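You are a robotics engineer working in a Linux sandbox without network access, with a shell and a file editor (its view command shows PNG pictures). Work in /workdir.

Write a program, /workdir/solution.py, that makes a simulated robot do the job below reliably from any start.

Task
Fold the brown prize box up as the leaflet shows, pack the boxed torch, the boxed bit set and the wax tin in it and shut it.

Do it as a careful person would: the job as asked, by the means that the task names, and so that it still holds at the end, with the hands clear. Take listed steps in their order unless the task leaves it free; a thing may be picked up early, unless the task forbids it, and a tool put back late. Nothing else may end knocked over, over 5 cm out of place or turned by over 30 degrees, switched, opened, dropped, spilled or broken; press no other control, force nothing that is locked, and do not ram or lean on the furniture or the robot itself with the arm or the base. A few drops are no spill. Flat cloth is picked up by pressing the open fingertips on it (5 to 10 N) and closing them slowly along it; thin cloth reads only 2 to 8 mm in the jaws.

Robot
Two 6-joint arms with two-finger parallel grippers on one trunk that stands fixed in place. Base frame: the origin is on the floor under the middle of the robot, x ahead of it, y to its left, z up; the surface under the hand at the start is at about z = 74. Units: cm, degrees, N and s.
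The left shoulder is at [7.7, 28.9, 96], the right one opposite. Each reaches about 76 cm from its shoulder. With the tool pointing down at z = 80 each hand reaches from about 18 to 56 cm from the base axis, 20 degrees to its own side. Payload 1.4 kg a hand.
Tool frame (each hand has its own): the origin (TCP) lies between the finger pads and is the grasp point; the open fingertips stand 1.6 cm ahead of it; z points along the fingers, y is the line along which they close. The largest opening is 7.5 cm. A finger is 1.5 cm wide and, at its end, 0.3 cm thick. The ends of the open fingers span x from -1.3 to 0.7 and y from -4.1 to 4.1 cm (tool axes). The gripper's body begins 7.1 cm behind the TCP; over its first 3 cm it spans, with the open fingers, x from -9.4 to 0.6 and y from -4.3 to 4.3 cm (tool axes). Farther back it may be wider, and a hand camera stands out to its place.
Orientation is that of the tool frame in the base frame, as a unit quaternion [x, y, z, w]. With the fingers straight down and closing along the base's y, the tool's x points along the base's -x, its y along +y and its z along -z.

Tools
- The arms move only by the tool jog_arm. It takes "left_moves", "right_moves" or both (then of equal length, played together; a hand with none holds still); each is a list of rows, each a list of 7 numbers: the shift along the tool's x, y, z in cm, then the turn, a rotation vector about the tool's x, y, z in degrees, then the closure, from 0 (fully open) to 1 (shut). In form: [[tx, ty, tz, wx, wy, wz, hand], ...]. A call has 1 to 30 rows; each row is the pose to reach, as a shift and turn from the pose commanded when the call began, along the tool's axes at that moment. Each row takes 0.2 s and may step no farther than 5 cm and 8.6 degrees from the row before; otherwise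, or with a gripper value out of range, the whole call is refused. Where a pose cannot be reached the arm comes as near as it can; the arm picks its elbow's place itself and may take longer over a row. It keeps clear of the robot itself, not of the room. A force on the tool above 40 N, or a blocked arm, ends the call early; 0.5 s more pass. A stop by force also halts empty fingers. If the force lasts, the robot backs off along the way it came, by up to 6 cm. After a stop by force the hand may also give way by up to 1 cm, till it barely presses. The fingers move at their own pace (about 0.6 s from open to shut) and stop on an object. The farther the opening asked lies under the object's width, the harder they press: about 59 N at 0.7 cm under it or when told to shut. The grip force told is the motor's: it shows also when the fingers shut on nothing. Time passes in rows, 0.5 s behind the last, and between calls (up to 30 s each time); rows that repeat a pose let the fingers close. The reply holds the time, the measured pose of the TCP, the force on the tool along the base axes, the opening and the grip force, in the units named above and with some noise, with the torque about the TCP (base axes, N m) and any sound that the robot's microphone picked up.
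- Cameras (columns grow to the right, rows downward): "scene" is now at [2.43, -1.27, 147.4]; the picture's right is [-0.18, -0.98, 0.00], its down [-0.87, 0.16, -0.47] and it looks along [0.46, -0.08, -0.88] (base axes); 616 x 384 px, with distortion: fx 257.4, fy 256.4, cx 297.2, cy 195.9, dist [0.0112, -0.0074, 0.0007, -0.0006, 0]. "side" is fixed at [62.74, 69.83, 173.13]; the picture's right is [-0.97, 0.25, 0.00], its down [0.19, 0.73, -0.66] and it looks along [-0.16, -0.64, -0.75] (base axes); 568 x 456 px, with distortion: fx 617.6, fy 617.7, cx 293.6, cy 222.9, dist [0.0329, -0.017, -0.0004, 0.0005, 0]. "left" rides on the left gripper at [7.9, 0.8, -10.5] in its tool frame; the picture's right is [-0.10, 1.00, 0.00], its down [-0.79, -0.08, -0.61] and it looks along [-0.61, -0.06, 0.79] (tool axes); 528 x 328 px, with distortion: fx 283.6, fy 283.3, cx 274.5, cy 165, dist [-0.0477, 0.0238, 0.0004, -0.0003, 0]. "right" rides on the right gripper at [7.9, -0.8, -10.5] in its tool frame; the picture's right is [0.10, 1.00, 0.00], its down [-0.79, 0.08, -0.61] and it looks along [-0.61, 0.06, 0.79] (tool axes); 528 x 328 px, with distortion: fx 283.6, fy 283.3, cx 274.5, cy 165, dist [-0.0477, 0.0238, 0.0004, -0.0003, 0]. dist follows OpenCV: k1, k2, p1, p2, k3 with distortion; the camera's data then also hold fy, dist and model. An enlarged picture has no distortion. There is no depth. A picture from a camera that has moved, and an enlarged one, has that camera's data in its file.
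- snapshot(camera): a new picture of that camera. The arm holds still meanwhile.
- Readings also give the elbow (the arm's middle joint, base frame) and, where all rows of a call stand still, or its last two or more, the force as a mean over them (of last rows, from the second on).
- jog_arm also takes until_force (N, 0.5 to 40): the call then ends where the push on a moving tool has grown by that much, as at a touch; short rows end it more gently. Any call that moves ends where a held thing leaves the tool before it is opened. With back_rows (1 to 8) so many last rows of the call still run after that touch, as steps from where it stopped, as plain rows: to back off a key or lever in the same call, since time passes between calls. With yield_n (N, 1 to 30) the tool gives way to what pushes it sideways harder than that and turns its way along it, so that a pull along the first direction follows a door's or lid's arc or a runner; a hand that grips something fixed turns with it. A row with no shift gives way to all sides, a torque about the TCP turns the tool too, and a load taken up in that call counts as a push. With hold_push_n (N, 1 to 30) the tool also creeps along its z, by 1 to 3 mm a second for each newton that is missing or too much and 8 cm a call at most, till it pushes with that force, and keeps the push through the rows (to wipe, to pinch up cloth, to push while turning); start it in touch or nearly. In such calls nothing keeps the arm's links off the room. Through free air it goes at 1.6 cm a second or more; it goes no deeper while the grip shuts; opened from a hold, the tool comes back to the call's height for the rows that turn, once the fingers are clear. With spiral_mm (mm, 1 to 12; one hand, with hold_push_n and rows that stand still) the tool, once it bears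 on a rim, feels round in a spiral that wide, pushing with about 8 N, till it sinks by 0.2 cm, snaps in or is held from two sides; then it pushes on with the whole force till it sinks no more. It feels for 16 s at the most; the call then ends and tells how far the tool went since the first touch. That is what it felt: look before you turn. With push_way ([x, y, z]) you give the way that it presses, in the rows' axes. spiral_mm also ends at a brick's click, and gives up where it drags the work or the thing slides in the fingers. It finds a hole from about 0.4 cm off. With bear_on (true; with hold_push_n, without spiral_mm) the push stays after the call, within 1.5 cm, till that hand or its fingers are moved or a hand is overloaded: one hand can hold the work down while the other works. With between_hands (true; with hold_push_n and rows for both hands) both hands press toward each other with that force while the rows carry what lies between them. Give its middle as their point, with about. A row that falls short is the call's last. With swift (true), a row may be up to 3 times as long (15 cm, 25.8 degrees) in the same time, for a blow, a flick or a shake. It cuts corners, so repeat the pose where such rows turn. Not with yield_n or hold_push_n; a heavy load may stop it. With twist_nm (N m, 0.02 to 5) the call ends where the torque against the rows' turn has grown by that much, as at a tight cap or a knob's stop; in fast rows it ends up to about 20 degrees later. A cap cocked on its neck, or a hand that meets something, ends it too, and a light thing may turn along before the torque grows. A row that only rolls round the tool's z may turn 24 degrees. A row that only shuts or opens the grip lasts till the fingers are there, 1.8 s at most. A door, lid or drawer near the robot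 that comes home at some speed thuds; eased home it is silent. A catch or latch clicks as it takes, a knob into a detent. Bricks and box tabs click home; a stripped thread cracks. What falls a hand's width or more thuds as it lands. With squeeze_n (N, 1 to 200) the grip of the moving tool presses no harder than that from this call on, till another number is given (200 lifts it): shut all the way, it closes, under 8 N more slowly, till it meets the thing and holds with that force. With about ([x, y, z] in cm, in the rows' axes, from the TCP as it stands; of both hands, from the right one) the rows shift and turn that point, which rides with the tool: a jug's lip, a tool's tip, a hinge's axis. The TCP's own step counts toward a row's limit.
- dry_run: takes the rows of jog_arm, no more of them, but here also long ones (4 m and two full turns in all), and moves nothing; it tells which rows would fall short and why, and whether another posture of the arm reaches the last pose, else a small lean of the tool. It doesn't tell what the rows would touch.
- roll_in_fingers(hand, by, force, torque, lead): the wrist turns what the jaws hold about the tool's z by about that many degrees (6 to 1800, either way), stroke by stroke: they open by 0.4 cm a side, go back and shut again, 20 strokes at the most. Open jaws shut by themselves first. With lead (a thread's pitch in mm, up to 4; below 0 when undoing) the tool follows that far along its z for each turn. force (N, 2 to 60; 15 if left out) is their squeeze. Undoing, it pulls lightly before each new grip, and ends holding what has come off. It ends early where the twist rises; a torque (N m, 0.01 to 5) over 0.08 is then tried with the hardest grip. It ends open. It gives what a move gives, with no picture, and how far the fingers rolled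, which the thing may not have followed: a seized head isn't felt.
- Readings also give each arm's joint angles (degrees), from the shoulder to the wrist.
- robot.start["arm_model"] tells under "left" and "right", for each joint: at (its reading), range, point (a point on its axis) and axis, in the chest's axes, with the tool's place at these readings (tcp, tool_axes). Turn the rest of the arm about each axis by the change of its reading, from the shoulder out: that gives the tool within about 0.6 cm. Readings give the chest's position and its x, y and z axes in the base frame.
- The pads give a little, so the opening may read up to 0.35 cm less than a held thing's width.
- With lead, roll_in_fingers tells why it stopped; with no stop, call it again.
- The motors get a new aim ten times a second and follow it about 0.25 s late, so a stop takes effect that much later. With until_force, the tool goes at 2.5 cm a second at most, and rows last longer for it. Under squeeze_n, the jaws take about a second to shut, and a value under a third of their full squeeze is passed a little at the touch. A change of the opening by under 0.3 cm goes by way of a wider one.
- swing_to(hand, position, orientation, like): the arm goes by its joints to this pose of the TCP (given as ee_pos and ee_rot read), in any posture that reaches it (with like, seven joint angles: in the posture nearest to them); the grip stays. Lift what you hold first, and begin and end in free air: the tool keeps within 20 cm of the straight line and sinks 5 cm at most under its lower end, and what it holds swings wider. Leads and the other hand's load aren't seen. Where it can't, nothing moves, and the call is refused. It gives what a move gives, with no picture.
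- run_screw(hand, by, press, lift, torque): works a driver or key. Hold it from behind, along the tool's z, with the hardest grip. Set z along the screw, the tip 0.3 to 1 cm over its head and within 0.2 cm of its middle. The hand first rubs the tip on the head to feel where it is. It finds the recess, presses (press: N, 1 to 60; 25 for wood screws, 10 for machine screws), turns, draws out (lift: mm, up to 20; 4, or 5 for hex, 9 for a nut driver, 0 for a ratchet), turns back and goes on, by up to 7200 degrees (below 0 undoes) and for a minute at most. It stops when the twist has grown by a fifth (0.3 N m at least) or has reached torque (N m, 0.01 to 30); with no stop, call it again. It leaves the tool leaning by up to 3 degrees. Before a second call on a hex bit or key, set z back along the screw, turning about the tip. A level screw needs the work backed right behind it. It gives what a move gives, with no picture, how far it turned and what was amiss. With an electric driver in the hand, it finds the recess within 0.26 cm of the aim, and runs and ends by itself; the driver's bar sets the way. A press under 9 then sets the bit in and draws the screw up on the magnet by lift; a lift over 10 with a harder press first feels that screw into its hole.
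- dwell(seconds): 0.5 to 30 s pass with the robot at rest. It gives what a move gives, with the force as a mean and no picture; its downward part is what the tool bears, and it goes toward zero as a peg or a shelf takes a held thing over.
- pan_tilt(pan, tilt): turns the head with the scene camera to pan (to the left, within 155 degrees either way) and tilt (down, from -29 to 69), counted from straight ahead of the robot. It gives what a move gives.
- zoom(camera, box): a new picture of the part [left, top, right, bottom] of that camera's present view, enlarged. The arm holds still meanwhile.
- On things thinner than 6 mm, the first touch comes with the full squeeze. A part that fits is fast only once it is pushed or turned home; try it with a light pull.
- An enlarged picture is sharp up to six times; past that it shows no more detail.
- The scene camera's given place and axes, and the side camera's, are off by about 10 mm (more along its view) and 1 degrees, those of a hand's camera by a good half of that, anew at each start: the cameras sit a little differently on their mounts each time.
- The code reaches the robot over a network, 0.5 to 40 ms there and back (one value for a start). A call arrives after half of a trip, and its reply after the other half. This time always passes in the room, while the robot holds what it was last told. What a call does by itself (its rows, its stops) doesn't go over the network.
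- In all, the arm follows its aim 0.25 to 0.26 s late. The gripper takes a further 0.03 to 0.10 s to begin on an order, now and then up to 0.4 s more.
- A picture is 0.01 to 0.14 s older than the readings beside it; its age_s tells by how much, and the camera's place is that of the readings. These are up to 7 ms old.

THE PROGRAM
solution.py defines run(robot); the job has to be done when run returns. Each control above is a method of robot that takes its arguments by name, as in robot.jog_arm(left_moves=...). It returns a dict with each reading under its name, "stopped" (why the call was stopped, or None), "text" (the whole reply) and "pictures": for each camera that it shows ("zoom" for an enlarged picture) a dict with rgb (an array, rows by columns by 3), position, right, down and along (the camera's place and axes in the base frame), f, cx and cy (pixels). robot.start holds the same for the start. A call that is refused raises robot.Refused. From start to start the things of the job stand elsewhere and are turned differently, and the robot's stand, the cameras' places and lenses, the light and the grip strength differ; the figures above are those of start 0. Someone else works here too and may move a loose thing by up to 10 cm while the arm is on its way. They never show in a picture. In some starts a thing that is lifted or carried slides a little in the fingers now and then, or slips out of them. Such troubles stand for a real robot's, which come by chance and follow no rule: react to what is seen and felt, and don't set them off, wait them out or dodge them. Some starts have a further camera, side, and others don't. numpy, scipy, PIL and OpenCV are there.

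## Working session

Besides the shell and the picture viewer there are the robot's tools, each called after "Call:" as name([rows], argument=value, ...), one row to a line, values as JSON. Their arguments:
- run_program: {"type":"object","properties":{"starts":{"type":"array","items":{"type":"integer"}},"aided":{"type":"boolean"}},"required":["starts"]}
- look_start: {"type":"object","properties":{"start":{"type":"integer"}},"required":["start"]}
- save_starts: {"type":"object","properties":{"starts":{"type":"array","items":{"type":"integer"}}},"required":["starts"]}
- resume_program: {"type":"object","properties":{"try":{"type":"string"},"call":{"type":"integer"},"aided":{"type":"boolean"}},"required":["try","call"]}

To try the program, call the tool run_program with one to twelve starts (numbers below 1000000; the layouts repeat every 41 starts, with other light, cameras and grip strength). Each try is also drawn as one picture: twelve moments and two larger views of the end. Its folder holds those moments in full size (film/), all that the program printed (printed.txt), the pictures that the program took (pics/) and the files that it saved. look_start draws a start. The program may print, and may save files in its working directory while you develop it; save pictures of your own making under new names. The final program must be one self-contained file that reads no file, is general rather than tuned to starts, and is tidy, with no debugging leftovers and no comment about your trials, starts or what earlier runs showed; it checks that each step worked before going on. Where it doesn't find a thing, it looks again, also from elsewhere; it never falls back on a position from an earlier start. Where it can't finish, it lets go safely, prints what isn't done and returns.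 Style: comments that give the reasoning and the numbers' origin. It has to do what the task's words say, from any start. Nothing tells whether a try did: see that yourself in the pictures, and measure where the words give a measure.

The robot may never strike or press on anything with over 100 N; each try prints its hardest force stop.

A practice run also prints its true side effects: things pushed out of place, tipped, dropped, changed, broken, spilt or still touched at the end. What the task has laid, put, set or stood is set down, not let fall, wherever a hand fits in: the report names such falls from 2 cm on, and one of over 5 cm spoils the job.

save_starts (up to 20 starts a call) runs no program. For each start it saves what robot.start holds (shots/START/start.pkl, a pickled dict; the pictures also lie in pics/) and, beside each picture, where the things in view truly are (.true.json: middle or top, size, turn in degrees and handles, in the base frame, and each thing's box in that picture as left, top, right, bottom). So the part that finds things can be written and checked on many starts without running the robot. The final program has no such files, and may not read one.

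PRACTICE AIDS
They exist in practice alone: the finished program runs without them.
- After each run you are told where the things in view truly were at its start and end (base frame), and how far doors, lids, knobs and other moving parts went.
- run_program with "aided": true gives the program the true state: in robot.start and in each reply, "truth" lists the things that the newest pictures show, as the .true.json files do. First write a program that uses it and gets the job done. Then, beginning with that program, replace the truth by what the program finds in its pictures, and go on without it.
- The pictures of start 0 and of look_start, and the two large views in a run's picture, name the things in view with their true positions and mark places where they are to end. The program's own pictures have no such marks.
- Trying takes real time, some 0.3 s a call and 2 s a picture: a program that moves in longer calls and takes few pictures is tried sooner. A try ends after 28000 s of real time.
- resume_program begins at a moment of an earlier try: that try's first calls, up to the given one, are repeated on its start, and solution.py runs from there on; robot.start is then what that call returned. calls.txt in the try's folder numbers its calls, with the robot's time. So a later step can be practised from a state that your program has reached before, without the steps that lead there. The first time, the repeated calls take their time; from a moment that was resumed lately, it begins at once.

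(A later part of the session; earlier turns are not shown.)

```bash
cd /workdir && cat src/40_rig.py src/50_survey.py src/90_job.py src/80_pack.py
```

```text
# ------------------------------------------------------------------ moving

# Balls (x, y, z, radius) about the fingertips that cover a hand, measured on pictures:
# first both fingers, then camera, stalk, motor, plug and the plate that carries the fingers.
FINGER = [(0, -0.4, 0.4), (0, -1.5, 0.55), (-1.3, -1.5, 0.55), (0, -3, 0.6), (-1.4, -3, 0.6), (-2.8, -3, 0.6),
          (-0.3, -5, 0.9), (-2.5, -5, 0.8), (-4.8, -5, 0.7), (-0.6, -7.3, 1.3), (-4, -7.3, 1.2), (-8.3, -7.4, 1.2)]
FINGER_BALLS = 2 * len(FINGER)
HAND_BALLS = np.array(
    [(x, side * (radius - 0.25), z, radius) for side in (-1, 1) for x, z, radius in FINGER]
    + [(7.9, 0, -12.4, 2.1), (4.5, 0, -13, 1.0), (1.5, 0, -13.5, 1.0), (-4.4, 0, -12.5, 3.2), (-4.4, 0, -16, 3.2),
       (-8.3, 0, -12.3, 2.2)] + [(x, y, -9.5, 1.7) for x in (-0.6, -4.4, -8.2) for y in (-3.1, 0, 3.1)])
ARM_GAP = 2.0       # the robot, reckoning without the calibration, refuses to bring its arms nearer
ROW_LIMIT = V(4.9, 8.5)


def arm_balls(arm, q, opening):
    """Balls that cover hand, wrist and forearm."""
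    joints, axis, tcp = arm.links(q + arm.errors[:6])
    hand = HAND_BALLS[:, :3].copy()
    hand[:FINGER_BALLS, 1] += np.sign(hand[:FINGER_BALLS, 1]) * opening / 2
    centres = [(tcp @ TIP) @ hand, [joints[3], joints[3] + 4.5 * axis, joints[3] + 7 * axis],
               np.linspace(joints[2], joints[1], 7)]
    return np.c_[arm.stand(arm.errors) @ np.vstack(centres), np.r_[HAND_BALLS[:, 3], 3.4, 3.4, 4.8, [3.8] * 7]]


def stop(pose, opening=None, force=(0, 0, 0), at=None):
    """A place on a path: fingertip pose, opening, and the force to exert at the point `at`."""
    arm = np.zeros(3) if at is None else at - pose.p
    return pose, opening, np.r_[force, np.cross(arm, force)]


def jog_row(start, pose, opening):
    step = start.inv() @ pose
    return np.r_[step.p, to_rotvec(step.R), np.clip(1 - opening / FULL_OPENING, 0, 1)].tolist()


def in_step(paths):
    """The hands' paths row by row, the shorter one drawn out so that they end together."""
    count = max(len(path) for path in paths.values())
    return [{hand: path[k * len(path) // count] for hand, path in paths.items()} for k in range(count)]


class Rig:
    """The robot, moved and seen in true coordinates."""

    def __init__(self, robot):
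        self.robot = robot
        self.arms = {hand: Arm(hand, robot.start) for hand in HANDS}
        self.lenses = {name: View(picture, camera_pose(picture)) for name, picture in robot.start["pictures"].items()}
        self.head_fix = Pose()          # from the head camera's given pose to its true one
        self.heard = []

    def take(self, reply):
        for arm in self.arms.values():
            arm.read(reply)
        self.heard += re.findall(r"\w+", " ".join(re.findall(r"heard: (.*)", reply["text"])))

    def in_small_steps(self, rows):
        steps = [{hand: (self.arms[hand].commanded, None) for hand in rows[0]}]
        for row in rows:
            last = steps[-1]
            parts = int(np.max([last[hand][0].gap(row[hand][0]) / ROW_LIMIT for hand in row])) + 1
            steps += [{hand: (last[hand][0].toward(pose, share), opening) for hand, (pose, opening) in row.items()}
                      for share in np.arange(1, parts + 1) / parts]
        return steps[1:]

    def play(self, paths, carrying=False, **options):
        """Run joint paths {hand: [(joints, opening, push), ...]} together, a row each. Returns why
        the robot stopped or fell short, or None."""
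        if min(joint_margin(q) for path in paths.values() for q, *_ in path) < 1.0:
            raise Trouble("a pose is out of reach")
        rows = [{hand: (self.arms[hand].lead(q, push), opening) for hand, (q, opening, push) in aims.items()}
                for aims in in_step(paths)]
        # Card that only passes between the fingers, or the jolt with which a meant push begins,
        # is no reason to give a stroke up.
        harmless = [] if carrying else ["left the tool"] * 4
        harmless += ["passed its limit"] * any(push.any() for path in paths.values() for *_, push in path)
        while rows:
            rows, moves = self.in_small_steps(rows), {}
            for hand in rows[0]:
                arm = self.arms[hand]
                moves[hand + "_moves"] = [jog_row(arm.commanded, *row[hand]) for row in rows[:30]]
                arm.commanded, arm.asked_opening = rows[:30][-1][hand]
            reply = self.robot.jog_arm(**moves, **options)
            self.take(reply)
            why = reply["stopped"] or ("out of reach" if "out of reach" in reply["text"] else None)
            if not why:
                rows = rows[30:]
            elif excuse := next((words for words in harmless if words in why), None):
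                harmless.remove(excuse)
                still = {hand: (arm.commanded, arm.asked_opening) for hand, arm in self.arms.items()}
                rows = [{**still, **row} for row in rows[int(re.search(r"\d+", why + " 1")[0]) - 1:] or rows[-1:]]
                for arm in self.arms.values():          # a stop ends the push of both hands
                    arm.commanded, arm.lost = arm.read_pose, True
            else:
                for hand in HANDS if reply["stopped"] else paths:
                    self.arms[hand].resync()
                return why
        return None

    def dry_run(self, rows):
        """The hands that the robot would not let follow these rows of {hand: joints}."""
        moves = {}
        for hand in rows[0]:
            arm = self.arms[hand]
            moves[hand + "_moves"] = [jog_row(arm.commanded, arm.nominal_pose(row[hand]), 4) for row in rows]
        text = self.robot.dry_run(**moves)["text"]
        return [hand for hand in HANDS if hand + " hand would fall short" in text]

    def line(self, hand, stops, speed=10):
        """A joint path along straight lines through fingertip poses, at `speed` cm/s.
        Bare poses will do as stops."""
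        arm = self.arms[hand]
        here, opening, push, path = arm.target, arm.asked_opening, arm.push, []
        for place in stops:
            there, wanted, load = stop(place) if isinstance(place, Pose) else place
            wanted = opening if wanted is None else wanted
            distance, angle = here.gap(there)
            distance = max(distance, abs(wanted - opening) / 2)
            rows = int(max(distance / min(0.2 * speed, 3), angle / min(6, 1.5 * speed),
                           abs(load - push)[:3].max() / 3.6)) + 1
            for share in np.arange(1, rows + 1) / rows:
                path.append((arm.joints_for(here.toward(there, share)), opening + share * (wanted - opening),
                             push + share * (load - push)))
            here, opening, push = there, wanted, load
        return path

    def through(self, hand, postures, opening):
        """A path through these joint angles on which all joints turn evenly, easing in and out."""
        arm, path = self.arms[hand], []
        for start, end in zip([arm.aim] + postures, postures):
            poses = [arm.nominal_pose(q) for q in np.linspace(start, end, 5)]
            distance, angle = np.max([a.gap(b) for a, b in zip(poses, poses[1:])], 0) * 4
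            rows = int(max(distance / 4.2, angle / 7.2)) + 1
            for share in np.minimum((np.arange(rows + 1) + 0.4) / rows, 1):
                path.append((start + share * (end - start), opening, np.zeros(6)))
        return path

    def arc(self, hand, there, opening=None):
        arm = self.arms[hand]
        return self.through(hand, [arm.joints_for(there)], arm.asked_opening if opening is None else opening)

    def run(self, paths, **options):
        why = self.play(paths, **options)
        if why:
            raise Trouble("a move was stopped (%s)" % why)

    def go(self, hand, *stops, speed=10, **options):
        self.run({hand: self.line(hand, stops, speed)}, **options)

    def realign(self, hand):
        """A stop shifts the pose that the robot counts rows from by an untold amount.
        A move to a pose given outright makes it known again."""
        arm = self.arms[hand]
        if arm.lost:
            with suppress(self.robot.Refused):
                self.take(self.robot.swing_to(hand=hand, position=arm.commanded.p.tolist(),
                                              orientation=Rotation.from_matrix(arm.commanded.R).as_quat().tolist()))
                arm.trim, arm.lost = np.zeros(6), False

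    def wait(self, seconds):
        self.take(self.robot.dwell(seconds=seconds))

    def settle(self, *hands, tolerance=0.1):
        """Trim the command until the hands, in free air, are where they should be."""
        for _ in range(3):
            off = [self.arms[hand] for hand in hands
                   if self.arms[hand].tip.gap(self.arms[hand].target)[0] > tolerance]
            if not off:
                return
            for arm in off:
                miss = arm.aim - arm.link_angles
                overshot = (miss * arm.heading < 0) & (abs(miss) > 0.12)
                arm.heading = np.where(overshot, np.sign(miss), arm.heading)
                arm.trim = np.clip(arm.trim + np.where(overshot, 0, miss), -1, 1)
            self.play({arm.name: [(arm.aim, arm.asked_opening, arm.push)] for arm in off})

    def hand_view(self, hand):
        arm = self.arms[hand]
        picture = self.robot.snapshot(camera=hand)["pictures"][hand]
        return View(picture, arm.true_camera(arm.link_angles, arm.errors))

    def head_view(self, points=None, margin=3):
        """The head camera's whole picture, or the part with these points and a margin, enlarged."""
        if points is None:
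            picture = self.robot.snapshot(camera="scene")["pictures"]["scene"]
            self.lenses["scene"] = View(picture, camera_pose(picture))
        else:
            lens = self.lenses["scene"]
            pose, size = self.head_fix @ lens.pose, V(*lens.rgb.shape[1::-1])
            uv = lens.project(points, pose)
            extent = np.ptp(uv, axis=0) + 2 * margin * lens.focal / (pose.inv() @ points)[:, 2].mean()
            half = size / 2 * np.clip((extent / size).max(), 1 / 6, 1)
            centre = np.clip((uv.min(0) + uv.max(0)) / 2, half, size - half)
            picture = self.robot.zoom(camera="scene", box=np.r_[centre - half, centre + half].tolist())["pictures"]["zoom"]
        return View(picture, self.head_fix @ camera_pose(picture))

# ------------------------------------------------------------------ survey and calibration

class Survey(Rig):
    """Finds the blank and uses it as a target to calibrate the head camera and both arms."""

    def park(self, *hands):
        """Lift the hands and swing them out of the head camera's view of the work."""
        for hand in hands:
            arm = self.arms[hand]
            self.play({hand: self.arc(hand, arm.tip_at(V(arm.side * 10, -5, 105, 70, 0, 0)))})

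    def find_blank(self):
        self.park(*HANDS)
        pan, _ = self.robot.start["head pan, tilt"]
        for turn in (0, -30, 30, -60, 60):
            self.robot.pan_tilt(pan=pan + turn, tilt=58)
            score, self.box = search_blank(self.head_view())
            if score > 0.6:
                break
        else:
            raise Trouble("the flat box was not found")
        view = self.head_view(Card(self.box).corners, 6)
        pose, _ = view.locate(self.box, (2, 2), (24, 12, 6, 3, 3))
        self.head_fix = pose @ view.pose.inv()

    def calibration_poses(self, arm, count):
        """Hand poses over the blank that show it well and differ as much as possible."""
        lens, chance, options = self.lenses[arm.name], np.random.default_rng(0), []
        points = self.box @ BLANK_POINTS
        for _ in range(4000):
            a = chance.uniform(-1, 1, 6)
            place = self.box @ (V(0, -3, 13) + a[:3] * V(12, 20, 5))
            bearing = atan2(*(arm.foot - place)[1::-1])
            pose = Pose(place, RZ(bearing) @ RX(40 * a[3]) @ tool(110 * a[4], 20 + 35 * a[5]))
            q = arm.joints_for(pose)
            if joint_margin(q) < 8:
                continue
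            uv = lens.project(points, arm.true_camera(q, arm.errors))
            seen = lens.holds(uv, 25) & (uv[:, 1] < 0.62 * lens.rgb.shape[0])        # the fingers fill the rest
            if min((abs(BLANK_NORMALS[seen, :2]) > 0.7).sum(0)) < 30:
                continue
            if self.clear_of_room(arm, q, 4):
                options.append(q)
        if len(options) < count:
            raise Trouble("the blank is out of the %s hand's reach" % arm.name)
        options = np.array(options)
        scaled = options / options.std(0)
        chosen = [np.linalg.norm(scaled - scaled.mean(0), axis=1).argmin()]
        while len(chosen) < count:
            chosen.append(np.linalg.norm(scaled[:, None] - scaled[chosen], axis=2).min(1).argmax())
        tour = [chosen.pop(0)]
        while chosen:
            tour.append(min(chosen, key=lambda k: abs(options[k] - options[tour[-1]]).max()))
            chosen.remove(tour[-1])
        return options[tour]

    def clear_of_room(self, arm, q, height):
        balls = arm_balls(arm, q, FULL_OPENING)
        centres, radii = balls[:, :3], balls[:, 3]
        local = self.box.inv() @ centres
        low = centres[:, 2] - radii < 93
        return ((local[:, 2] - radii).min() > height and (local[:, 0] + radii - 0.3 * local[:, 2]).max() < 12
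                and (centres[:, 0] - radii)[low].min(initial=99) > 18)

    def calibrate(self, hand):
        arm, shots = self.arms[hand], []
        for q in self.calibration_poses(arm, 12):
            path = self.arc(hand, arm.tip_at(q), FULL_OPENING)
            self.play({hand: path + path[-1:] * 2})
            view = self.hand_view(hand)
            _, edges = view.locate(self.box, (1.5, 4), (40, 30, 20, 12, 6, 3, 3))
            if len(edges[0]) > 50:
                shots.append((view, edges, arm.link_angles))
                self.fit_arm(arm, shots)
        self.park(hand)
        self.shots = shots

    @staticmethod
    def fit_arm(arm, shots):
        def residuals(x):
            return np.concatenate([view.misfit(edges, arm.true_camera(q, x * ARM_SPREAD))
                                   for view, edges, q in shots]) / 6
        x, _ = robust_fit(residuals, arm.errors / ARM_SPREAD, 3)
        arm.errors = x * ARM_SPREAD
        print(arm.name, len(shots[-1][1][0]), (6 * residuals(x)).std().round(2), end="; ")



# ------------------------------------------------------------------ the job

class Job(Packer):
    def let_go(self):
        """From wherever a stroke broke off: stop pressing, free the fingers and lift them clear."""
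        for hand, arm in sorted(self.arms.items(), key=lambda pair: -pair[1].push[2]):      # the pinning hand last
            if arm.tip.p[2] < TABLE + 20:
                arm.aim, arm.asked_opening = in_range(arm.q), min(arm.opening + 1.5, FULL_OPENING)
                self.play({hand: [(arm.aim, arm.asked_opening, share * arm.push) for share in (0.7, 0.4, 0.1, 0, 0)]})
                path = self.line(hand, [arm.tip.shifted(V(0, 0, 7))], 6)
                self.play({hand: [(in_range(q), *rest) for q, *rest in path]})

    def flap_step(self, name, most):
        lifts = sum(self.card.angles[name] < angle for angle in ((4, 9, 16) if "side" in name else (5, 16)))
        if lifts:
            rocks = [9 if self.card.angles[name] < 4 else 14] + [14] * (lifts - 1)
            return "lift the " + name, lambda _: self.lift_stroke(name, rocks)
        return "bend the " + name, lambda tries: self.clamp_stroke(name, min(most + 5 * tries, 150))

    def next_step(self):
        """The first thing on the leaflet that is still to do: its name and how to do it."""
        angles = self.card.angles

        def short(name, enough):
            return angles[name] < enough - 4 * self.tries["bend the " + name]

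        if angles["wall top"] + angles["inner wall"] < 160:
            for name in ("near side", "far side"):
                if short(name, 70) and angles[name.replace("side", "front ear")] < 25:
                    return self.flap_step(name, 142)
            for name in ("near front ear", "far front ear"):
                if short(name, 64):
                    return "bend the " + name, lambda tries: self.ear_stroke(name, 135 + 10 * tries)
            if angles["wall top"] + angles["inner wall"] < 25:
                return "crease the inner wall", lambda _: self.crease_stroke()
            if angles["front wall"] < 36:
                return "raise the front wall", lambda _: self.raise_stroke()
            return "roll the front wall", lambda _: self.front_stroke()
        for name in ("near back ear", "far back ear"):
            if short(name, 64):
                return "bend the " + name, lambda tries: self.ear_stroke(name, 135 + 10 * tries)
        if angles["back wall"] < 12:
            for name, most, enough in (("near wing", 135, 62), ("far wing", 135, 62), ("lid flap", 150, 70)):
                if short(name, enough):
                    return self.flap_step(name, most)
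            return "lift the lid", lambda _: self.lid_lift()
        if angles["back wall"] < 33:
            return "raise the back wall", lambda _: self.back_stroke()
        for item in self.items:
            if not self.is_packed(item):
                return "pack the " + item.name, lambda _: self.pack_stroke(item)
        if angles["back wall"] + angles["lid"] < 174:
            return "shut the lid", lambda _: self.shut_stroke()
        return None


# ------------------------------------------------------------------ packing

# The part of the floor that the lid's wings and flap leave free, and a grid over it.
ZONE = V(-7.3, -6.7), V(7.3, 5.3)
ZONE_GRID = np.array([(x, y, 1.0) for x in np.linspace(-5.6, 5.6, 17) for y in np.linspace(-5, 3.6, 14)])
CARRY = 5.8             # clears the walls, which are 4.4 cm high


def zone_gap(points):
    return np.minimum(points[..., :2] - ZONE[0], ZONE[1] - points[..., :2]).min(-1)


def item_grip(item, turn, tilt, rock):
    """The fingertips' pose in an item's frame: astride its middle, 0.6 cm above its underside."""
    R = RZ(turn) @ RX(rock) @ tool(0, tilt)
    x, y, _ = R @ V(0.4, 0, 0.8)          # from the middle of the pads' contact to the tips
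    return lifted(Pose((x, y, 0.6 - item.size[2] / 2 + item.size[1] / 2 * abs(sin(rock))), R))


class Packer(Folder):
    def is_packed(self, item):
        rim = (self.card.pose.inv() @ item.pose) @ item.rim
        return zone_gap(rim).min() > -0.5

    def places_for(self, item):
        """Poses on the box's floor that leave room for the items still outside."""
        others = [thing for thing in self.items if thing is not item]
        inside = [thing.at(self.card.pose.inv() @ thing.pose) for thing in others if self.is_packed(thing)]
        waiting = [min(thing.radius, thing.size[0] / 2) + 0.2 for thing in others if not self.is_packed(thing)]
        free = np.min([zone_gap(ZONE_GRID)] + [thing.distance(ZONE_GRID) for thing in inside], 0)
        places = []
        for spot, yaw in product(ZONE_GRID[free > item.size[1] / 2], range(0, 360, 15)):
            laid = item.at(Pose((*spot[:2], CARD + item.size[2] / 2), RZ(yaw)))
            if zone_gap(laid.pose @ item.rim).min() < 0 or any(
                    min(thing.distance(laid.pose @ item.rim).min(), laid.distance(thing.pose @ thing.rim).min()) < 0.9
                    for thing in inside):
                continue
            spots = [ZONE_GRID[np.minimum(free, laid.distance(ZONE_GRID) - 0.5) > radius] for radius in waiting]
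            if all(map(len, spots)) and (len(spots) < 2 or cdist(*spots).max() > sum(waiting)):
                places.append(self.card.pose @ laid.pose)
        if not places:
            raise Trouble("there is no room in the box for the " + item.name)
        return places

    def carry_stroke(self, item, places):
        wide, picks = item.size[1] + 2.2, []
        for hand, turn, tilt, rock in product(HANDS, range(0, 360, 30 if item.round else 180),
                                              (0, -15, 15, -30, 30, 42), (0, -12, 12)):
            down = stop(item.pose @ item_grip(item, turn, tilt, rock), wide)
            picks.append(Stroke(hand, [up(down, CARRY), down], [self.card] * 2, abs(tilt) / 100 + abs(rock) / 40, (turn, tilt)))
        for pick in allowed(picks, [item.name]):
            self.rate(pick)
        picks = sorted((pick for pick in picks if pick.joints), key=lambda pick: -pick.score)
        chance, strokes = np.random.default_rng(0), []
        for pick, _ in product(picks[:24], range(60)):
            place, rock = places[chance.integers(len(places))], chance.choice((0, 0, -10, 10))
            first = stop(item.pose @ item_grip(item, *pick.detail, 0), 0)
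            last = stop(place @ item_grip(item, *pick.detail, rock), item.size[1] + 0.8)
            # The hand turns the way round that its roll joint allows.
            change = np.subtract(*(self.arms[pick.hand].joints_for(end[0]) for end in (last, first)))
            turn = change[0] - change[5] + wrap(place.yaw - item.pose.yaw - change[0] + change[5])
            way = [up(stop(Pose(first[0].p + share * (last[0].p - first[0].p), RZ(share * turn) @ first[0].R), item.size[1]),
                      CARRY) for share in (0.25, 0.5, 0.75)]
            strokes.append(Stroke(pick.hand, [*pick.stops, *way, up(last, CARRY), last], [self.card] * 7,
                                  pick.cost + abs(rock) / 40, (place, first)))
        return self.best_alone(allowed(strokes, [item.name, "floor"]))

    def pack_stroke(self, item):
        stroke = self.carry_stroke(item, self.places_for(item))
        hand, arm = stroke.hand, self.arms[stroke.hand]
        above, down, *way, over, last = stroke.stops
        self.travel({hand: above})
        self.peek(cam=hand)
        self.go(hand, down, down, speed=8)
        self.go(hand, *[stop(down[0], 0)] * 4, squeeze_n=30)
        print('grip', arm.opening)
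        self.go(hand, up(stroke.detail[1], CARRY), *[place[0] for place in way], over[0], speed=14, carrying=True)
        self.peek(cam=hand)
        self.go(hand, last[0].shifted(V(0, 0, -0.2)), speed=6)
        arm.asked_opening = arm.opening
        self.go(hand, last, last, last, over, squeeze_n=200)
        item.pose = stroke.detail[0]
```

```bash
cd /workdir && cat dev/harness.py dev/x.py dev/off.py build.sh
```

```text
# ================================================================== development harness
import pickle, glob, os, traceback, time as _time
np.set_printoptions(precision=2, suppress=True, linewidth=170)
class Spy:
    def __init__(s, robot):
        s._r=robot; s.start=robot.start; s.Refused=robot.Refused; s.n=0; s.t=robot.start.get('time',0); s.truth={}; s.fresh=[]; s.note(robot.start)
    def note(s,r):
        s.t=r.get('time',s.t); s.last=r
        if r.get('truth'):
            s.fresh=r['truth']
            if not hasattr(s,'rich') or sum(t['name'].endswith(('side','front wall','back wall')) for t in s.fresh)>1: s.rich=s.fresh
            for t in r['truth']: s.truth[t['name']]=t
    def __getattr__(s,name):
        f=getattr(s._r,name)
        def call(**k):
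            r=f(**k); s.n+=1; s.note(r)
            if name in('jog_arm','dwell','swing_to'):
                for l in r['text'].split('\n'):
                    if not l.startswith(('time','left_','right_','chest','head pan','left joints allow','right joints allow','stops so far')): print(f'  >>[{s.n}]',l[:150])
            return r
        return call
def short(n): return ''.join(w[0] for w in n[16:].split()).upper()
def angles(spy):
    return ' '.join(f"{short(t['name'])}={t['now']:.0f}" for t in sorted(spy.fresh,key=lambda t:t['name']) if 'now' in t and abs(t['now'])>0.5 and t['name'].startswith('brown'))+' '+' '.join(f"box{t['centre']} {t['yaw']} {t['tilt']}" for t in spy.fresh if t['name']=='brown prize box')
def enc(o):
    if isinstance(o,View): return ('__obj__','View',enc({k:(v if k!='rgb' else v.shape) for k,v in vars(o).items() if k in('rgb','pose','focal','centre','dist','cast')}))
    if type(o).__module__==Pose.__module__ and hasattr(o,'__dict__'): return ('__obj__',type(o).__name__,enc(vars(o)))
    if isinstance(o,dict): return {k:enc(v) for k,v in o.items()}
    if isinstance(o,list): return [enc(v) for v in o]
    if type(o) is tuple: return tuple(enc(v) for v in o)
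    if isinstance(o,np.ndarray): return o.copy()
    return o
def dec(o):
    if type(o) is tuple and len(o)==3 and isinstance(o[0],str) and o[0]=='__obj__':
        x=object.__new__(globals()[o[1]]); x.__dict__.update(dec(o[2]))
        if o[1]=='View' and type(x.rgb) is tuple: x.rgb=np.zeros(x.rgb,np.uint8)
        return x
    if isinstance(o,dict): return {k:dec(v) for k,v in o.items()}
    if isinstance(o,list): return [dec(v) for v in o]
    if type(o) is tuple: return tuple(dec(v) for v in o)
    return o
STATES={}
def keep(job):
    r=job.robot; STATES[r.n]=dict(n=r.n,t=r.t,truth=dict(r.truth),key=[*job.arms['left'].read_pose.p,*job.arms['right'].read_pose.p],state=enc({k:v for k,v in vars(job).items() if k not in('robot','shots')}))
def mark(job,name):
    keep(job); print(f'== {name}: call {job.robot.n} t {job.robot.t}')
def load_state(cls,robot,d):
    if isinstance(d,str): d=pickle.load(open(d,'rb'))
    job=object.__new__(cls); job.__dict__.update(dec(d['state'])); job.robot=robot; robot.n=d['n']; robot.truth={**d['truth'],**robot.truth}
    if 'mock' in vars(robot._r):
        for h,a in job.arms.items(): robot._r.put(h,a.commanded.p,a.commanded.R)
    return job
def state_of(run,n):
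    return pickle.load(open(glob.glob(f'/workdir/runs/{run:03d}_*/states.pkl')[0],'rb'))[n]
def resume(cls,robot):
    """find the logged state that matches robot.start"""
    if 'mock' in vars(robot._r): return load_state(cls,robot,state_of(*robot._r.at))
    key=V(*robot.start['left_ee_pos'],*robot.start['right_ee_pos'])
    for f in sorted(glob.glob('/workdir/runs/*/index.pkl'))[::-1]:
        hits=[n for n,t,k in pickle.load(open(f,'rb')) if abs(t-robot.start['time'])<0.06 and abs(key-k).max()<0.15]
        if hits:
            print('resumed',f.split('/')[-2],hits[-1]); return load_state(cls,robot,pickle.load(open(f.replace('index','states'),'rb'))[hits[-1]])
    raise Exception('no state')
def run(robot):
    robot=Spy(robot); t0=_time.time()
    try: script(robot)
    finally:
        pickle.dump(STATES,open('states.pkl','wb')); pickle.dump([(n,d['t'],d['key']) for n,d in STATES.items()],open('index.pkl','wb'))
        print(f'end call {robot.n} t {robot.t} cpu {_time.process_time():.0f}')
def peek(job,tag,at=(0,0,2),w=40,cam='side'):
    if cam in HANDS: job.hand_view(cam)
    elif cam in job.lenses:
        L=job.lenses[cam]; P=job.card.pose@V(*at); c=L.project(P); size=V(*L.rgb.shape[1::-1]); h=size/size[0]*w/2*L.focal[0]/(L.pose.inv()@P)[2]
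        c=np.clip(c,h,size-h); im=job.robot.zoom(camera=cam,box=[float(v) for v in (*(c-h),*(c+h))])["pictures"]["zoom"]["rgb"]; cv2.imwrite(f"peek_{job.robot.n:04d}.png",cv2.putText(im[...,::-1].copy(),str(job.robot.n),(4,22),0,0.8,(0,255,255),2))
    B=job.card.pose.inv(); keep(job)
    print(f'[{job.robot.n}]',tag,*[f"{h[0]}{(B@a.tip).p.round(1)}e{(B.R@(a.tip.p-a.target.p)).round(1)}o{a.opening:.1f}F{(B.R@a.felt).round().astype(int)}" for h,a in job.arms.items() if abs(a.aim-a.parked).max()>3 and (a.push[2]>-15 or a.opening>0.3)],brief(true_card(job.robot.truth.values()),job.card))
def true_box(job):
    t=job.robot.truth['brown prize box']; return on_table(*t['centre'][:2],t['yaw']-180)
def now(job,n): return job.robot.truth['brown prize box '+n]['now']
TN=lambda n:'brown prize box '+n.replace('near','right').replace('far','left').replace('wing','lid wing')
def true_card(things,old=None):
    T={t['name']:t for t in things}; ang=dict(old.angles) if old else {}
    ang.update({n:T[TN(n)]['now'] for n in PANELS if TN(n) in T})
    c=Card(Pose(),ang); src=[];dst=[]
    for n,p in PANELS.items():
        k='brown prize box' if n=='floor' else TN(n)
        if k in T and (n in('floor','near side','far side','front wall','back wall') or TN(p.parent) in T and n in('lid','near front ear','far front ear','near back ear','far back ear')): src.append((c.frame[n]@((p.low+p.high)/2))[:2]); dst.append(T[k]['centre'][:2])
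    src=np.array(src);dst=np.array(dst); a=src-src.mean(0);b=dst-dst.mean(0)
    yaw=atan2((a[:,0]*b[:,1]-a[:,1]*b[:,0]).sum(),(a*b).sum()); p=dst.mean(0)-RZ(yaw)[:2,:2]@src.mean(0)
    return Card(on_table(*p,yaw),ang)
def brief(c,old=None): return f"({c.pose.p[0]:.1f},{c.pose.p[1]:.1f},{c.pose.yaw:.1f}) "+' '.join(f"{''.join(w[0] for w in n.split()) if 'wing' not in n else n[0]+'W'}={a:.0f}" for n,a in c.angles.items() if abs(a-(old.angles[n] if old else 0))>1.5)
VIEWS=[]
class Logged:
    def take(s,r):
        super().take(r); keep(s)
    @property
    def mock(s): return 'mock' in vars(s.robot._r)
    def log_view(s,v,cam):
        if not s.mock:
            keep(s); pickle.dump(dict(n=s.robot.n,cam=cam,rgb=v.rgb,focal=v.focal,centre=v.centre,dist=v.dist,p=v.pose.p,R=v.pose.R,fresh=s.robot.fresh),open(f'view_{s.robot.n:04d}.pkl','wb'))
        return v
    def head_view(s,*a,**k): return s.log_view(super().head_view(*a,**k),'scene')
    def hand_view(s,h): return s.log_view(super().hand_view(h),h)
    def peek(s,at=(0,0,3),w=36,cam='side'):
        if not s.mock: peek(s,'',at,w,cam)
    def note(s,tag,hand,*names):
        a=s.arms[hand]; print(f"{tag}:"+','.join(f"{s.robot.truth[TN(n)]['now']:.0f}" if TN(n) in s.robot.truth else '' for n in dict.fromkeys(names))+(f"/{a.opening:.1f}" if a.push[2]<-15 else 'e%.1f,%.1f'%tuple((s.card.crease[names[0]].R.T@(a.tip.p-a.target.p))[::2])),end=' ')
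    def noted(s,best):
        B=s.card.pose.inv(); print('<%.2f'%best[0],*[f"{k.hand[0]}{(B@k.stops[1][0].p)[:2].round().astype(int)}z{(-10*B.R@k.stops[1][0].R[:,2])[:2].round().astype(int)}" for k in best[1:]],end='> ')
class Aided(Logged):
    def observe(s,*names):
        if s.mock:
            s.rest(*HANDS); s.card=s.card.bent({n:min(s.card.angles[n]+30,88) for n in names}); return
        for h,a in s.arms.items():
            if abs(a.aim-a.parked).max()>3 and getattr(s,'hand_pics',0): s.hand_view(h); break
        s.rest(*HANDS); s.head_view(s.card.corners); old=s.card
        c=Card(true_card(s.robot.rich,s.card).pose,true_card(s.robot.truth.values(),s.card).angles); s.card=Card(s.fix@c.pose,c.angles); true_items(s); print(f'[{s.robot.n} {s.robot.t:.0f}s]',brief(s.card,old)); keep(s)
def true_items(job):
    for it in job.items:
        t=job.robot.truth.get(it.name)
        if t: it.pose=job.fix@Pose(t['centre'],RZ(t['yaw']))
def upgrade(job):
    job.card=Card(job.box); job.backdrop=job.box@Pose((15.7,0,0)); job.fix=job.box@true_card(job.robot.truth.values()).pose.inv()
    job.items=[i.at(None) for i in ITEMS]; true_items(job)
    for a in job.arms.values(): a.push=np.zeros(6); a.parked=V(a.side*25,-20,112,70,0,0)
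FAKE={'roll the front wall':{n:90 for n in('front wall','wall top','inner wall','near side','far side','near front ear','far front ear')},'crease the inner wall':{'front wall':24,'inner wall':50},
 'lift the lid':{'back wall':22,'lid':1},'raise the back wall':{'back wall':50,'lid':8},'shut the lid':{'back wall':90,'lid':90}}
def drive(job,until=(),most={}):
    while True:
        step=job.next_step()
        if not step: print('DONE'); return
        what,do=step
        if what in until or job.tries[what]>=most.get(what.split()[0],{'lift':2,'bend':3,'scoop':2}.get(what.split()[0],1)): print('HALT',what); return
        print(what.replace(' the',''),end=' ')
        try: do(job.tries[what])
        except Trouble as e: print('TROUBLE',str(e)[:90]); job.peek(); job.let_go()
        job.tries[what]+=1
        if job.mock:
            n=what.split(' the ')[1]; job.card=job.card.bent(FAKE.get(what,{n:min(job.card.angles[n]+(10 if 'lift' in what and 'side' in what else 45),78 if 'ear' in n or 'side' in n else 95)} if n in PANELS else {})); print()
        job.observe()

def tight(job):
    L=job.lenses['side']; uv=L.project(job.card.corners); size=V(*L.rgb.shape[1::-1])
    return [float(v) for v in (*np.clip(uv.min(0)-8,0,size),*np.clip(uv.max(0)+8,0,size))]
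class Dev(Aided,Job): pass
def script(robot):
    job=resume(Dev,robot); job.tries=Counter(); job.hand_pics=0
    drive(job,most={'bend':2}); job.wait(20); job.peek(w=26)
import sys,runpy,pickle,glob,json
src=''.join(open(f).read() for f in sorted(glob.glob('/workdir/src/*.py')))+open('/workdir/dev/harness.py').read()
exec(compile(src,'/workdir/tmp/all.py','exec')); open('/workdir/tmp/all.py','w').write(src)
class Dummy:
    def __init__(s): s._r=s; s.truth={}
def load(path,n=None,cls=None): return load_state(cls or Folder,Dummy(),'/workdir/runs/'+path if n is None else state_of(path,n))
def trace(run,calls,hand):
    S=pickle.load(open(glob.glob(f'/workdir/runs/{run:03d}_*/states.pkl')[0],'rb'))
    for n in calls:
        if n not in S: continue
        j=load_state(Folder,Dummy(),S[n]); a=j.arms[hand]; B=j.card.pose.inv(); t=B@a.tip; g=B@a.target
        c=true_card(S[n]['truth'].values()); d=B@j.fix@c.pose
        print(n,'f-',t@V(0,-a.opening/2,0),'f+',t@V(0,a.opening/2,0),'err',t.p-g.p,to_rotvec(t.R@g.R.T).round(1),'o %.2f/%.2f'%(a.opening,a.asked_opening),'F',(B.R@a.felt).round(0),'box',d.p[:2])
from PIL import Image
def pic(f):
    d=json.load(open(f[:-4]+'.json')); d['rgb']=np.array(Image.open(f).convert('RGB')); return d
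def save(ims,cols=2,scale=1,out='/workdir/tmp/m.png'):
    ims=[cv2.resize(i,None,fx=scale,fy=scale,interpolation=cv2.INTER_AREA) for i in ims]; h=max(i.shape[0] for i in ims); w=max(i.shape[1] for i in ims)
    M=np.zeros((h*((len(ims)-1)//cols+1),w*cols,3),np.uint8)
    for k,i in enumerate(ims): M[k//cols*h:k//cols*h+i.shape[0],k%cols*w:k%cols*w+i.shape[1]]=i if i.ndim==3 else i[...,None]
    cv2.imwrite(out,M[...,::-1])
def dots(im,uv,c):
    for u in uv:
        if abs(u).max()<3000: cv2.circle(im,(int(u[0]*8),int(u[1]*8)),8,c,-1,cv2.LINE_AA,3)
#!/bin/bash
# usage: build.sh [dev script]   (no argument: final program)
cd /workdir
if [ -z "$1" ]; then cat src/*.py > solution.py; else cat src/*.py dev/harness.py $1 > solution.py; fi
```

```bash
cd /workdir && cat src/60_plan.py; nproc; free -g | head -2; ls shots | head -30
```

```text
# ------------------------------------------------------------------ choosing how to reach

HOLD_FORCE = V(0, 0, -16)         # a crease resists with 3 to 5 N; this pins the box against that
TABLE_FRICTION = 0.7
SINK = 0.35             # a pressing hand aims this much too low, so that it has landed before it pushes
FLOOR_SPOTS = np.array([(x, y, CARD) for x in (-4.5, 0, 4.5) for y in (-4, 3)])


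def finger_edges(opening):
    """Points on the outer edges of both fingers, about the fingertips."""
    back = np.arange(0, 7.7, 0.1)
    thick = opening / 2 + np.interp(back, (0, 3, 7.7), (0.15, 0.75, 2.4))
    return np.vstack([np.c_[x, side * thick, -back] for x in (0.55 + 0 * back, -0.55 - back) for side in (-1, 1)])


def lifted(pose):
    """A pose raised so that the lower corner of the fingertips comes where their middle was."""
    return pose.shifted(V(0, 0, 0.55 * abs(pose.R[2, 0])))


def up(place, height):
    return stop(place[0].shifted(V(0, 0, height)), place[1])


def apart(a, b):
    """The least distance between two sets of balls."""
    return (cdist(a[:, :3], b[:, :3]) - a[:, 3:] - b[:, 3]).min()


def elbow_room(gap):
    """The score for arms that come this near each other."""
    return np.where(gap > ARM_GAP, (gap - ARM_GAP) / 3, -np.inf)


class NoRoom(Trouble):
    """The arms can't do a step where the box now lies."""


class Stroke:
    """One way for a hand to do something: its stops, the box's state at each, and a rating.
    The other hand is at work beside it for the first `shared` stops."""

    def __init__(self, hand, stops, cards, cost=0.0, detail=None, shared=None):
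        self.hand, self.stops, self.cards, self.cost, self.detail = hand, stops, cards, cost, detail
        self.shared = shared or len(stops)
        self.score, self.balls, self.joints, self.touched = 1 - cost, None, [], ()


def allowed(strokes, touched):
    """Let the fingers touch these things in these strokes."""
    for stroke in strokes:
        stroke.touched = touched
    return strokes


class Planner(Survey):
    wall = -52.5

    def room_gap(self, balls):
        """The least distance of these balls to the robot's mounting plate and to the leaflet,
        which leans back by about 25 degrees."""
        centres, radii = balls[:, :3], balls[:, 3]
        plate = np.hypot(np.maximum(centres[:, 0] - 11.5, 0), np.maximum(centres[:, 2] - 97, 0))
        local = self.backdrop.inv() @ centres
        leaflet = np.maximum(0.4 * local[:, 2] - local[:, 0], local[:, 1] - 22)
        return (np.min([plate, leaflet, centres[:, 1] - self.wall], 0) - radii).min()

    def gaps(self, balls, card, touched=()):
        """From each ball to the nearest panel or item, other than those named."""
        gaps = card.distance(balls[:, :3], [name for name in PANELS if name not in touched])
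        for item in self.items:
            if item.pose and item.name not in touched:
                gaps = np.minimum(gaps, item.distance(balls[:, :3]))
        return gaps - balls[:, 3]

    def rate(self, stroke):
        """Score a stroke: 1 less its cost if it has room everywhere. Only the fingers may come
        near the things that it names as touched."""
        arm, count = self.arms[stroke.hand], len(stroke.stops)
        stroke.score, joints, score, swept = -np.inf, [], 1.0, []
        for pose, _, push in stroke.stops:
            q = arm.joints_for(pose)
            score = min(score, (min(joint_margin(q), joint_margin(q + arm.strain(q, push))) - 2) / 6)
            if score < 0:
                return
            joints.append(q)
        wrist = np.array(joints)[:, 3:]
        for k in np.unique(np.r_[1, stroke.shared - 1, np.linspace(0, count - 1, 7).astype(int),
                                 wrist.argmin(0), wrist.argmax(0)]):
            q, card = joints[k], stroke.cards[k]
            balls = arm_balls(arm, q, stroke.stops[k][1])
            body = balls[FINGER_BALLS:]
            score = min(score, self.gaps(balls, card, stroke.touched).min() / 0.6, self.gaps(body, card).min() / 1.2,
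                        (body[:, 2] - body[:, 3] - TABLE - 2).min() / 1.2, self.room_gap(balls) / 1.5)
            if score < 0:
                return
            if k < stroke.shared:
                swept.append(balls)
                stroke.joints.append(q + arm.strain(q, stroke.stops[k][2]))
        stroke.score, stroke.balls = score - stroke.cost, np.unique(np.vstack(swept), axis=0)

    def attitudes(self, hand, place):
        """Hand axes worth trying at a place, each with a small cost for leaning."""
        arm = self.arms[hand]
        bearing = atan2(*(arm.foot - place)[1::-1])
        leans = [(0, 0), *product((18, 36, 50), (-80, -40, 0, 40, 80))]
        for (lean, toward), facing in product(leans, range(-100, 101, 25)):
            R = RZ(bearing) @ tool(facing, lean, toward)
            if joint_margin(arm.joints_for(Pose(place, R))) > 4:
                yield R, lean / 300

    def holds(self, hand, cards, spots, force=HOLD_FORCE):
        """Ways to press shut fingers on one of these spots while the box goes through these states."""
        strokes = []
        for spot in spots:
            places = [card.pose @ spot - V(0, 0, SINK) for card in cards]
            drag = TABLE_FRICTION * unit(places[-1] - places[0])
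            for R, cost in self.attitudes(hand, places[0] + V(0, 0, 6)):
                stops = [stop(lifted(Pose(place, R)), 0, force - force[2] * drag * (k > 0))
                         for k, place in enumerate(places)]
                strokes.append(Stroke(hand, [up(stops[0], 6), *stops, up(stops[-1], 6)],
                                      [cards[0], *cards, cards[0]], cost))
        touched = [name for name in PANELS if cards[0].distance(cards[0].pose @ spots, [name]).min() < 0.6]
        touched += [item.name for item in self.items if item.distance(cards[0].pose @ spots).min() < 0.2]
        return allowed(strokes, touched)

    def refused(self, *strokes):
        """Those of these strokes, done one after the other, that the robot's own collision check would stop."""
        aims, rows = {stroke.hand: self.arms[stroke.hand].aim for stroke in strokes}, []
        for stroke in strokes:
            for q in [*np.linspace(aims[stroke.hand], stroke.joints[0], 4)[1:-1], *stroke.joints[:13]]:
                aims[stroke.hand] = q
                rows.append(dict(aims))
        stopped = self.dry_run(rows)
        return [stroke for stroke in strokes if stroke.hand in stopped]

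    def best_alone(self, strokes):
        """The stroke with the best score. Rating only lowers a score, so few need to be rated."""
        while strokes and (stroke := max(strokes, key=lambda stroke: stroke.score)).score > -np.inf:
            if stroke.balls is None:
                self.rate(stroke)
            elif self.refused(stroke):
                stroke.score = -np.inf
            else:
                self.noted((stroke.score, stroke))
                return stroke
        raise NoRoom("no hand can get there")

    def best_pair(self, strokes, holds):
        """The stroke and hold with the best score that have room beside each other."""
        standing = np.array([arm_balls(arm := self.arms[hold.hand], arm.joints_for(hold.stops[1][0]), 0) for hold in holds])
        hands = np.array([hold.hand for hold in holds])
        room = np.full((len(strokes), len(holds)), np.inf)
        while room.size:
            scores = np.minimum(np.add.outer(*([way.score for way in ways] for ways in (strokes, holds))) - 1, room)
            row, column = np.unravel_index(scores.argmax(), scores.shape)
            stroke, hold = strokes[row], holds[column]
            if scores.max() == -np.inf:
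                break
            if stroke.balls is None:
                self.rate(stroke)
            elif room[row, column] == np.inf:
                mates = standing[hands != stroke.hand, FINGER_BALLS - 3:]
                gaps = cdist(mates[..., :3].reshape(-1, 3), stroke.balls[:, :3]) - stroke.balls[:, 3]
                room[row] = -np.inf
                room[row, hands != stroke.hand] = elbow_room((gaps.min(1).reshape(mates.shape[:2]) - mates[..., 3]).min(1))
            elif hold.balls is None:
                self.rate(hold)
            elif (exact := elbow_room(apart(stroke.balls, hold.balls))) < scores.max():
                room[row, column] = exact
            elif refused := self.refused(hold, stroke):
                refused[0].score = -np.inf
            else:
                self.noted((scores.max(), stroke, hold))
                return stroke, hold
        raise NoRoom("the hands have no room to work together")

    def begin_pinned(self, strokes, spots=FLOOR_SPOTS, force=HOLD_FORCE):
        """Choose among strokes, pin the box with the other hand and go to the stroke's start."""
        if not strokes:
            raise NoRoom("no hand can get there")
        cards = [strokes[0].cards[k] for k in np.linspace(0, strokes[0].shared - 1, 5).astype(int)]
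        stroke, hold = self.best_pair(strokes, [hold for hand in HANDS for hold in self.holds(hand, cards, spots, force)])
        self.travel({hold.hand: hold.stops[0], stroke.hand: stroke.stops[0]})
        self.pin(hold)
        return stroke, hold

    def pin(self, *holds):
        self.run({hold.hand: self.line(hold.hand, [up(hold.stops[1], 1.2), up(hold.stops[1], 0), up(hold.stops[1], 0),
                                                   hold.stops[1]], 8) for hold in holds})

    def unpin(self, *holds):
        self.run({hold.hand: self.line(hold.hand, [up(hold.stops[-2], 0), hold.stops[-1]]) for hold in holds})

    def route(self, hand, place, mate_joints):
        """A path through free air to a stop, round whatever is in the way."""
        arm = self.arms[hand]
        opening = max(place[1], arm.asked_opening)
        mate = arm_balls(self.arms[other(hand)], mate_joints, FULL_OPENING)

        def room(q):
            balls = arm_balls(arm, q, opening)
            return min(self.gaps(balls, self.card).min(), (balls[:, 2] - balls[:, 3]).min() - TABLE - 4,
                       self.room_gap(balls), apart(balls, mate) - ARM_GAP + 1, joint_margin(q))

        start, end = arm.aim, arm.joints_for(place[0])
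        needed = min(2.0, room(start) - 0.3, room(end) - 0.3)
        chance, vias = np.random.default_rng(0), []
        for attempt in range(300):
            path = self.through(hand, vias + [end], place[1])
            if all(room(q) > needed - attempt / 150 for q, *_ in path):
                return path
            shares = sorted(chance.uniform(0, 1, 1 + attempt % 2))
            pull = chance.uniform(0.1, min(1, 0.3 + attempt / 20), 6)
            vias = [(1 - pull) * (start + share * (end - start)) + pull * arm.parked for share in shares]
        raise Trouble("there is no free way for the %s hand" % hand)

    def travel(self, places):
        """Bring hands to their stops, together if they keep clear of each other that way."""
        joints, paths = {hand: arm.q for hand, arm in self.arms.items()}, {}
        for hand, place in places.items():
            paths[hand] = self.route(hand, place, joints[other(hand)])
            joints[hand] = paths[hand][-1][0]
        if len(paths) == 2 and all(apart(*(arm_balls(self.arms[hand], *aims[hand][:2]) for hand in HANDS)) > ARM_GAP + 1
                                   for aims in in_step(paths)):
            return self.run(paths)
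        for hand, path in paths.items():
            self.run({hand: path})

    def rest(self, *hands):
        self.travel({hand: stop(arm.tip_at(arm.parked), arm.asked_opening) for hand, arm in self.arms.items()
                     if hand in hands and abs(arm.aim - arm.parked).max() > 3})
        for hand in hands:
            self.realign(hand)
2
               total        used        free      shared  buff/cache   available
Mem:               3           0           3           0           0           3
0
1
10
11
12
13
14
15
16
17
18
19
2
3
4
5
6
7
8
9
```

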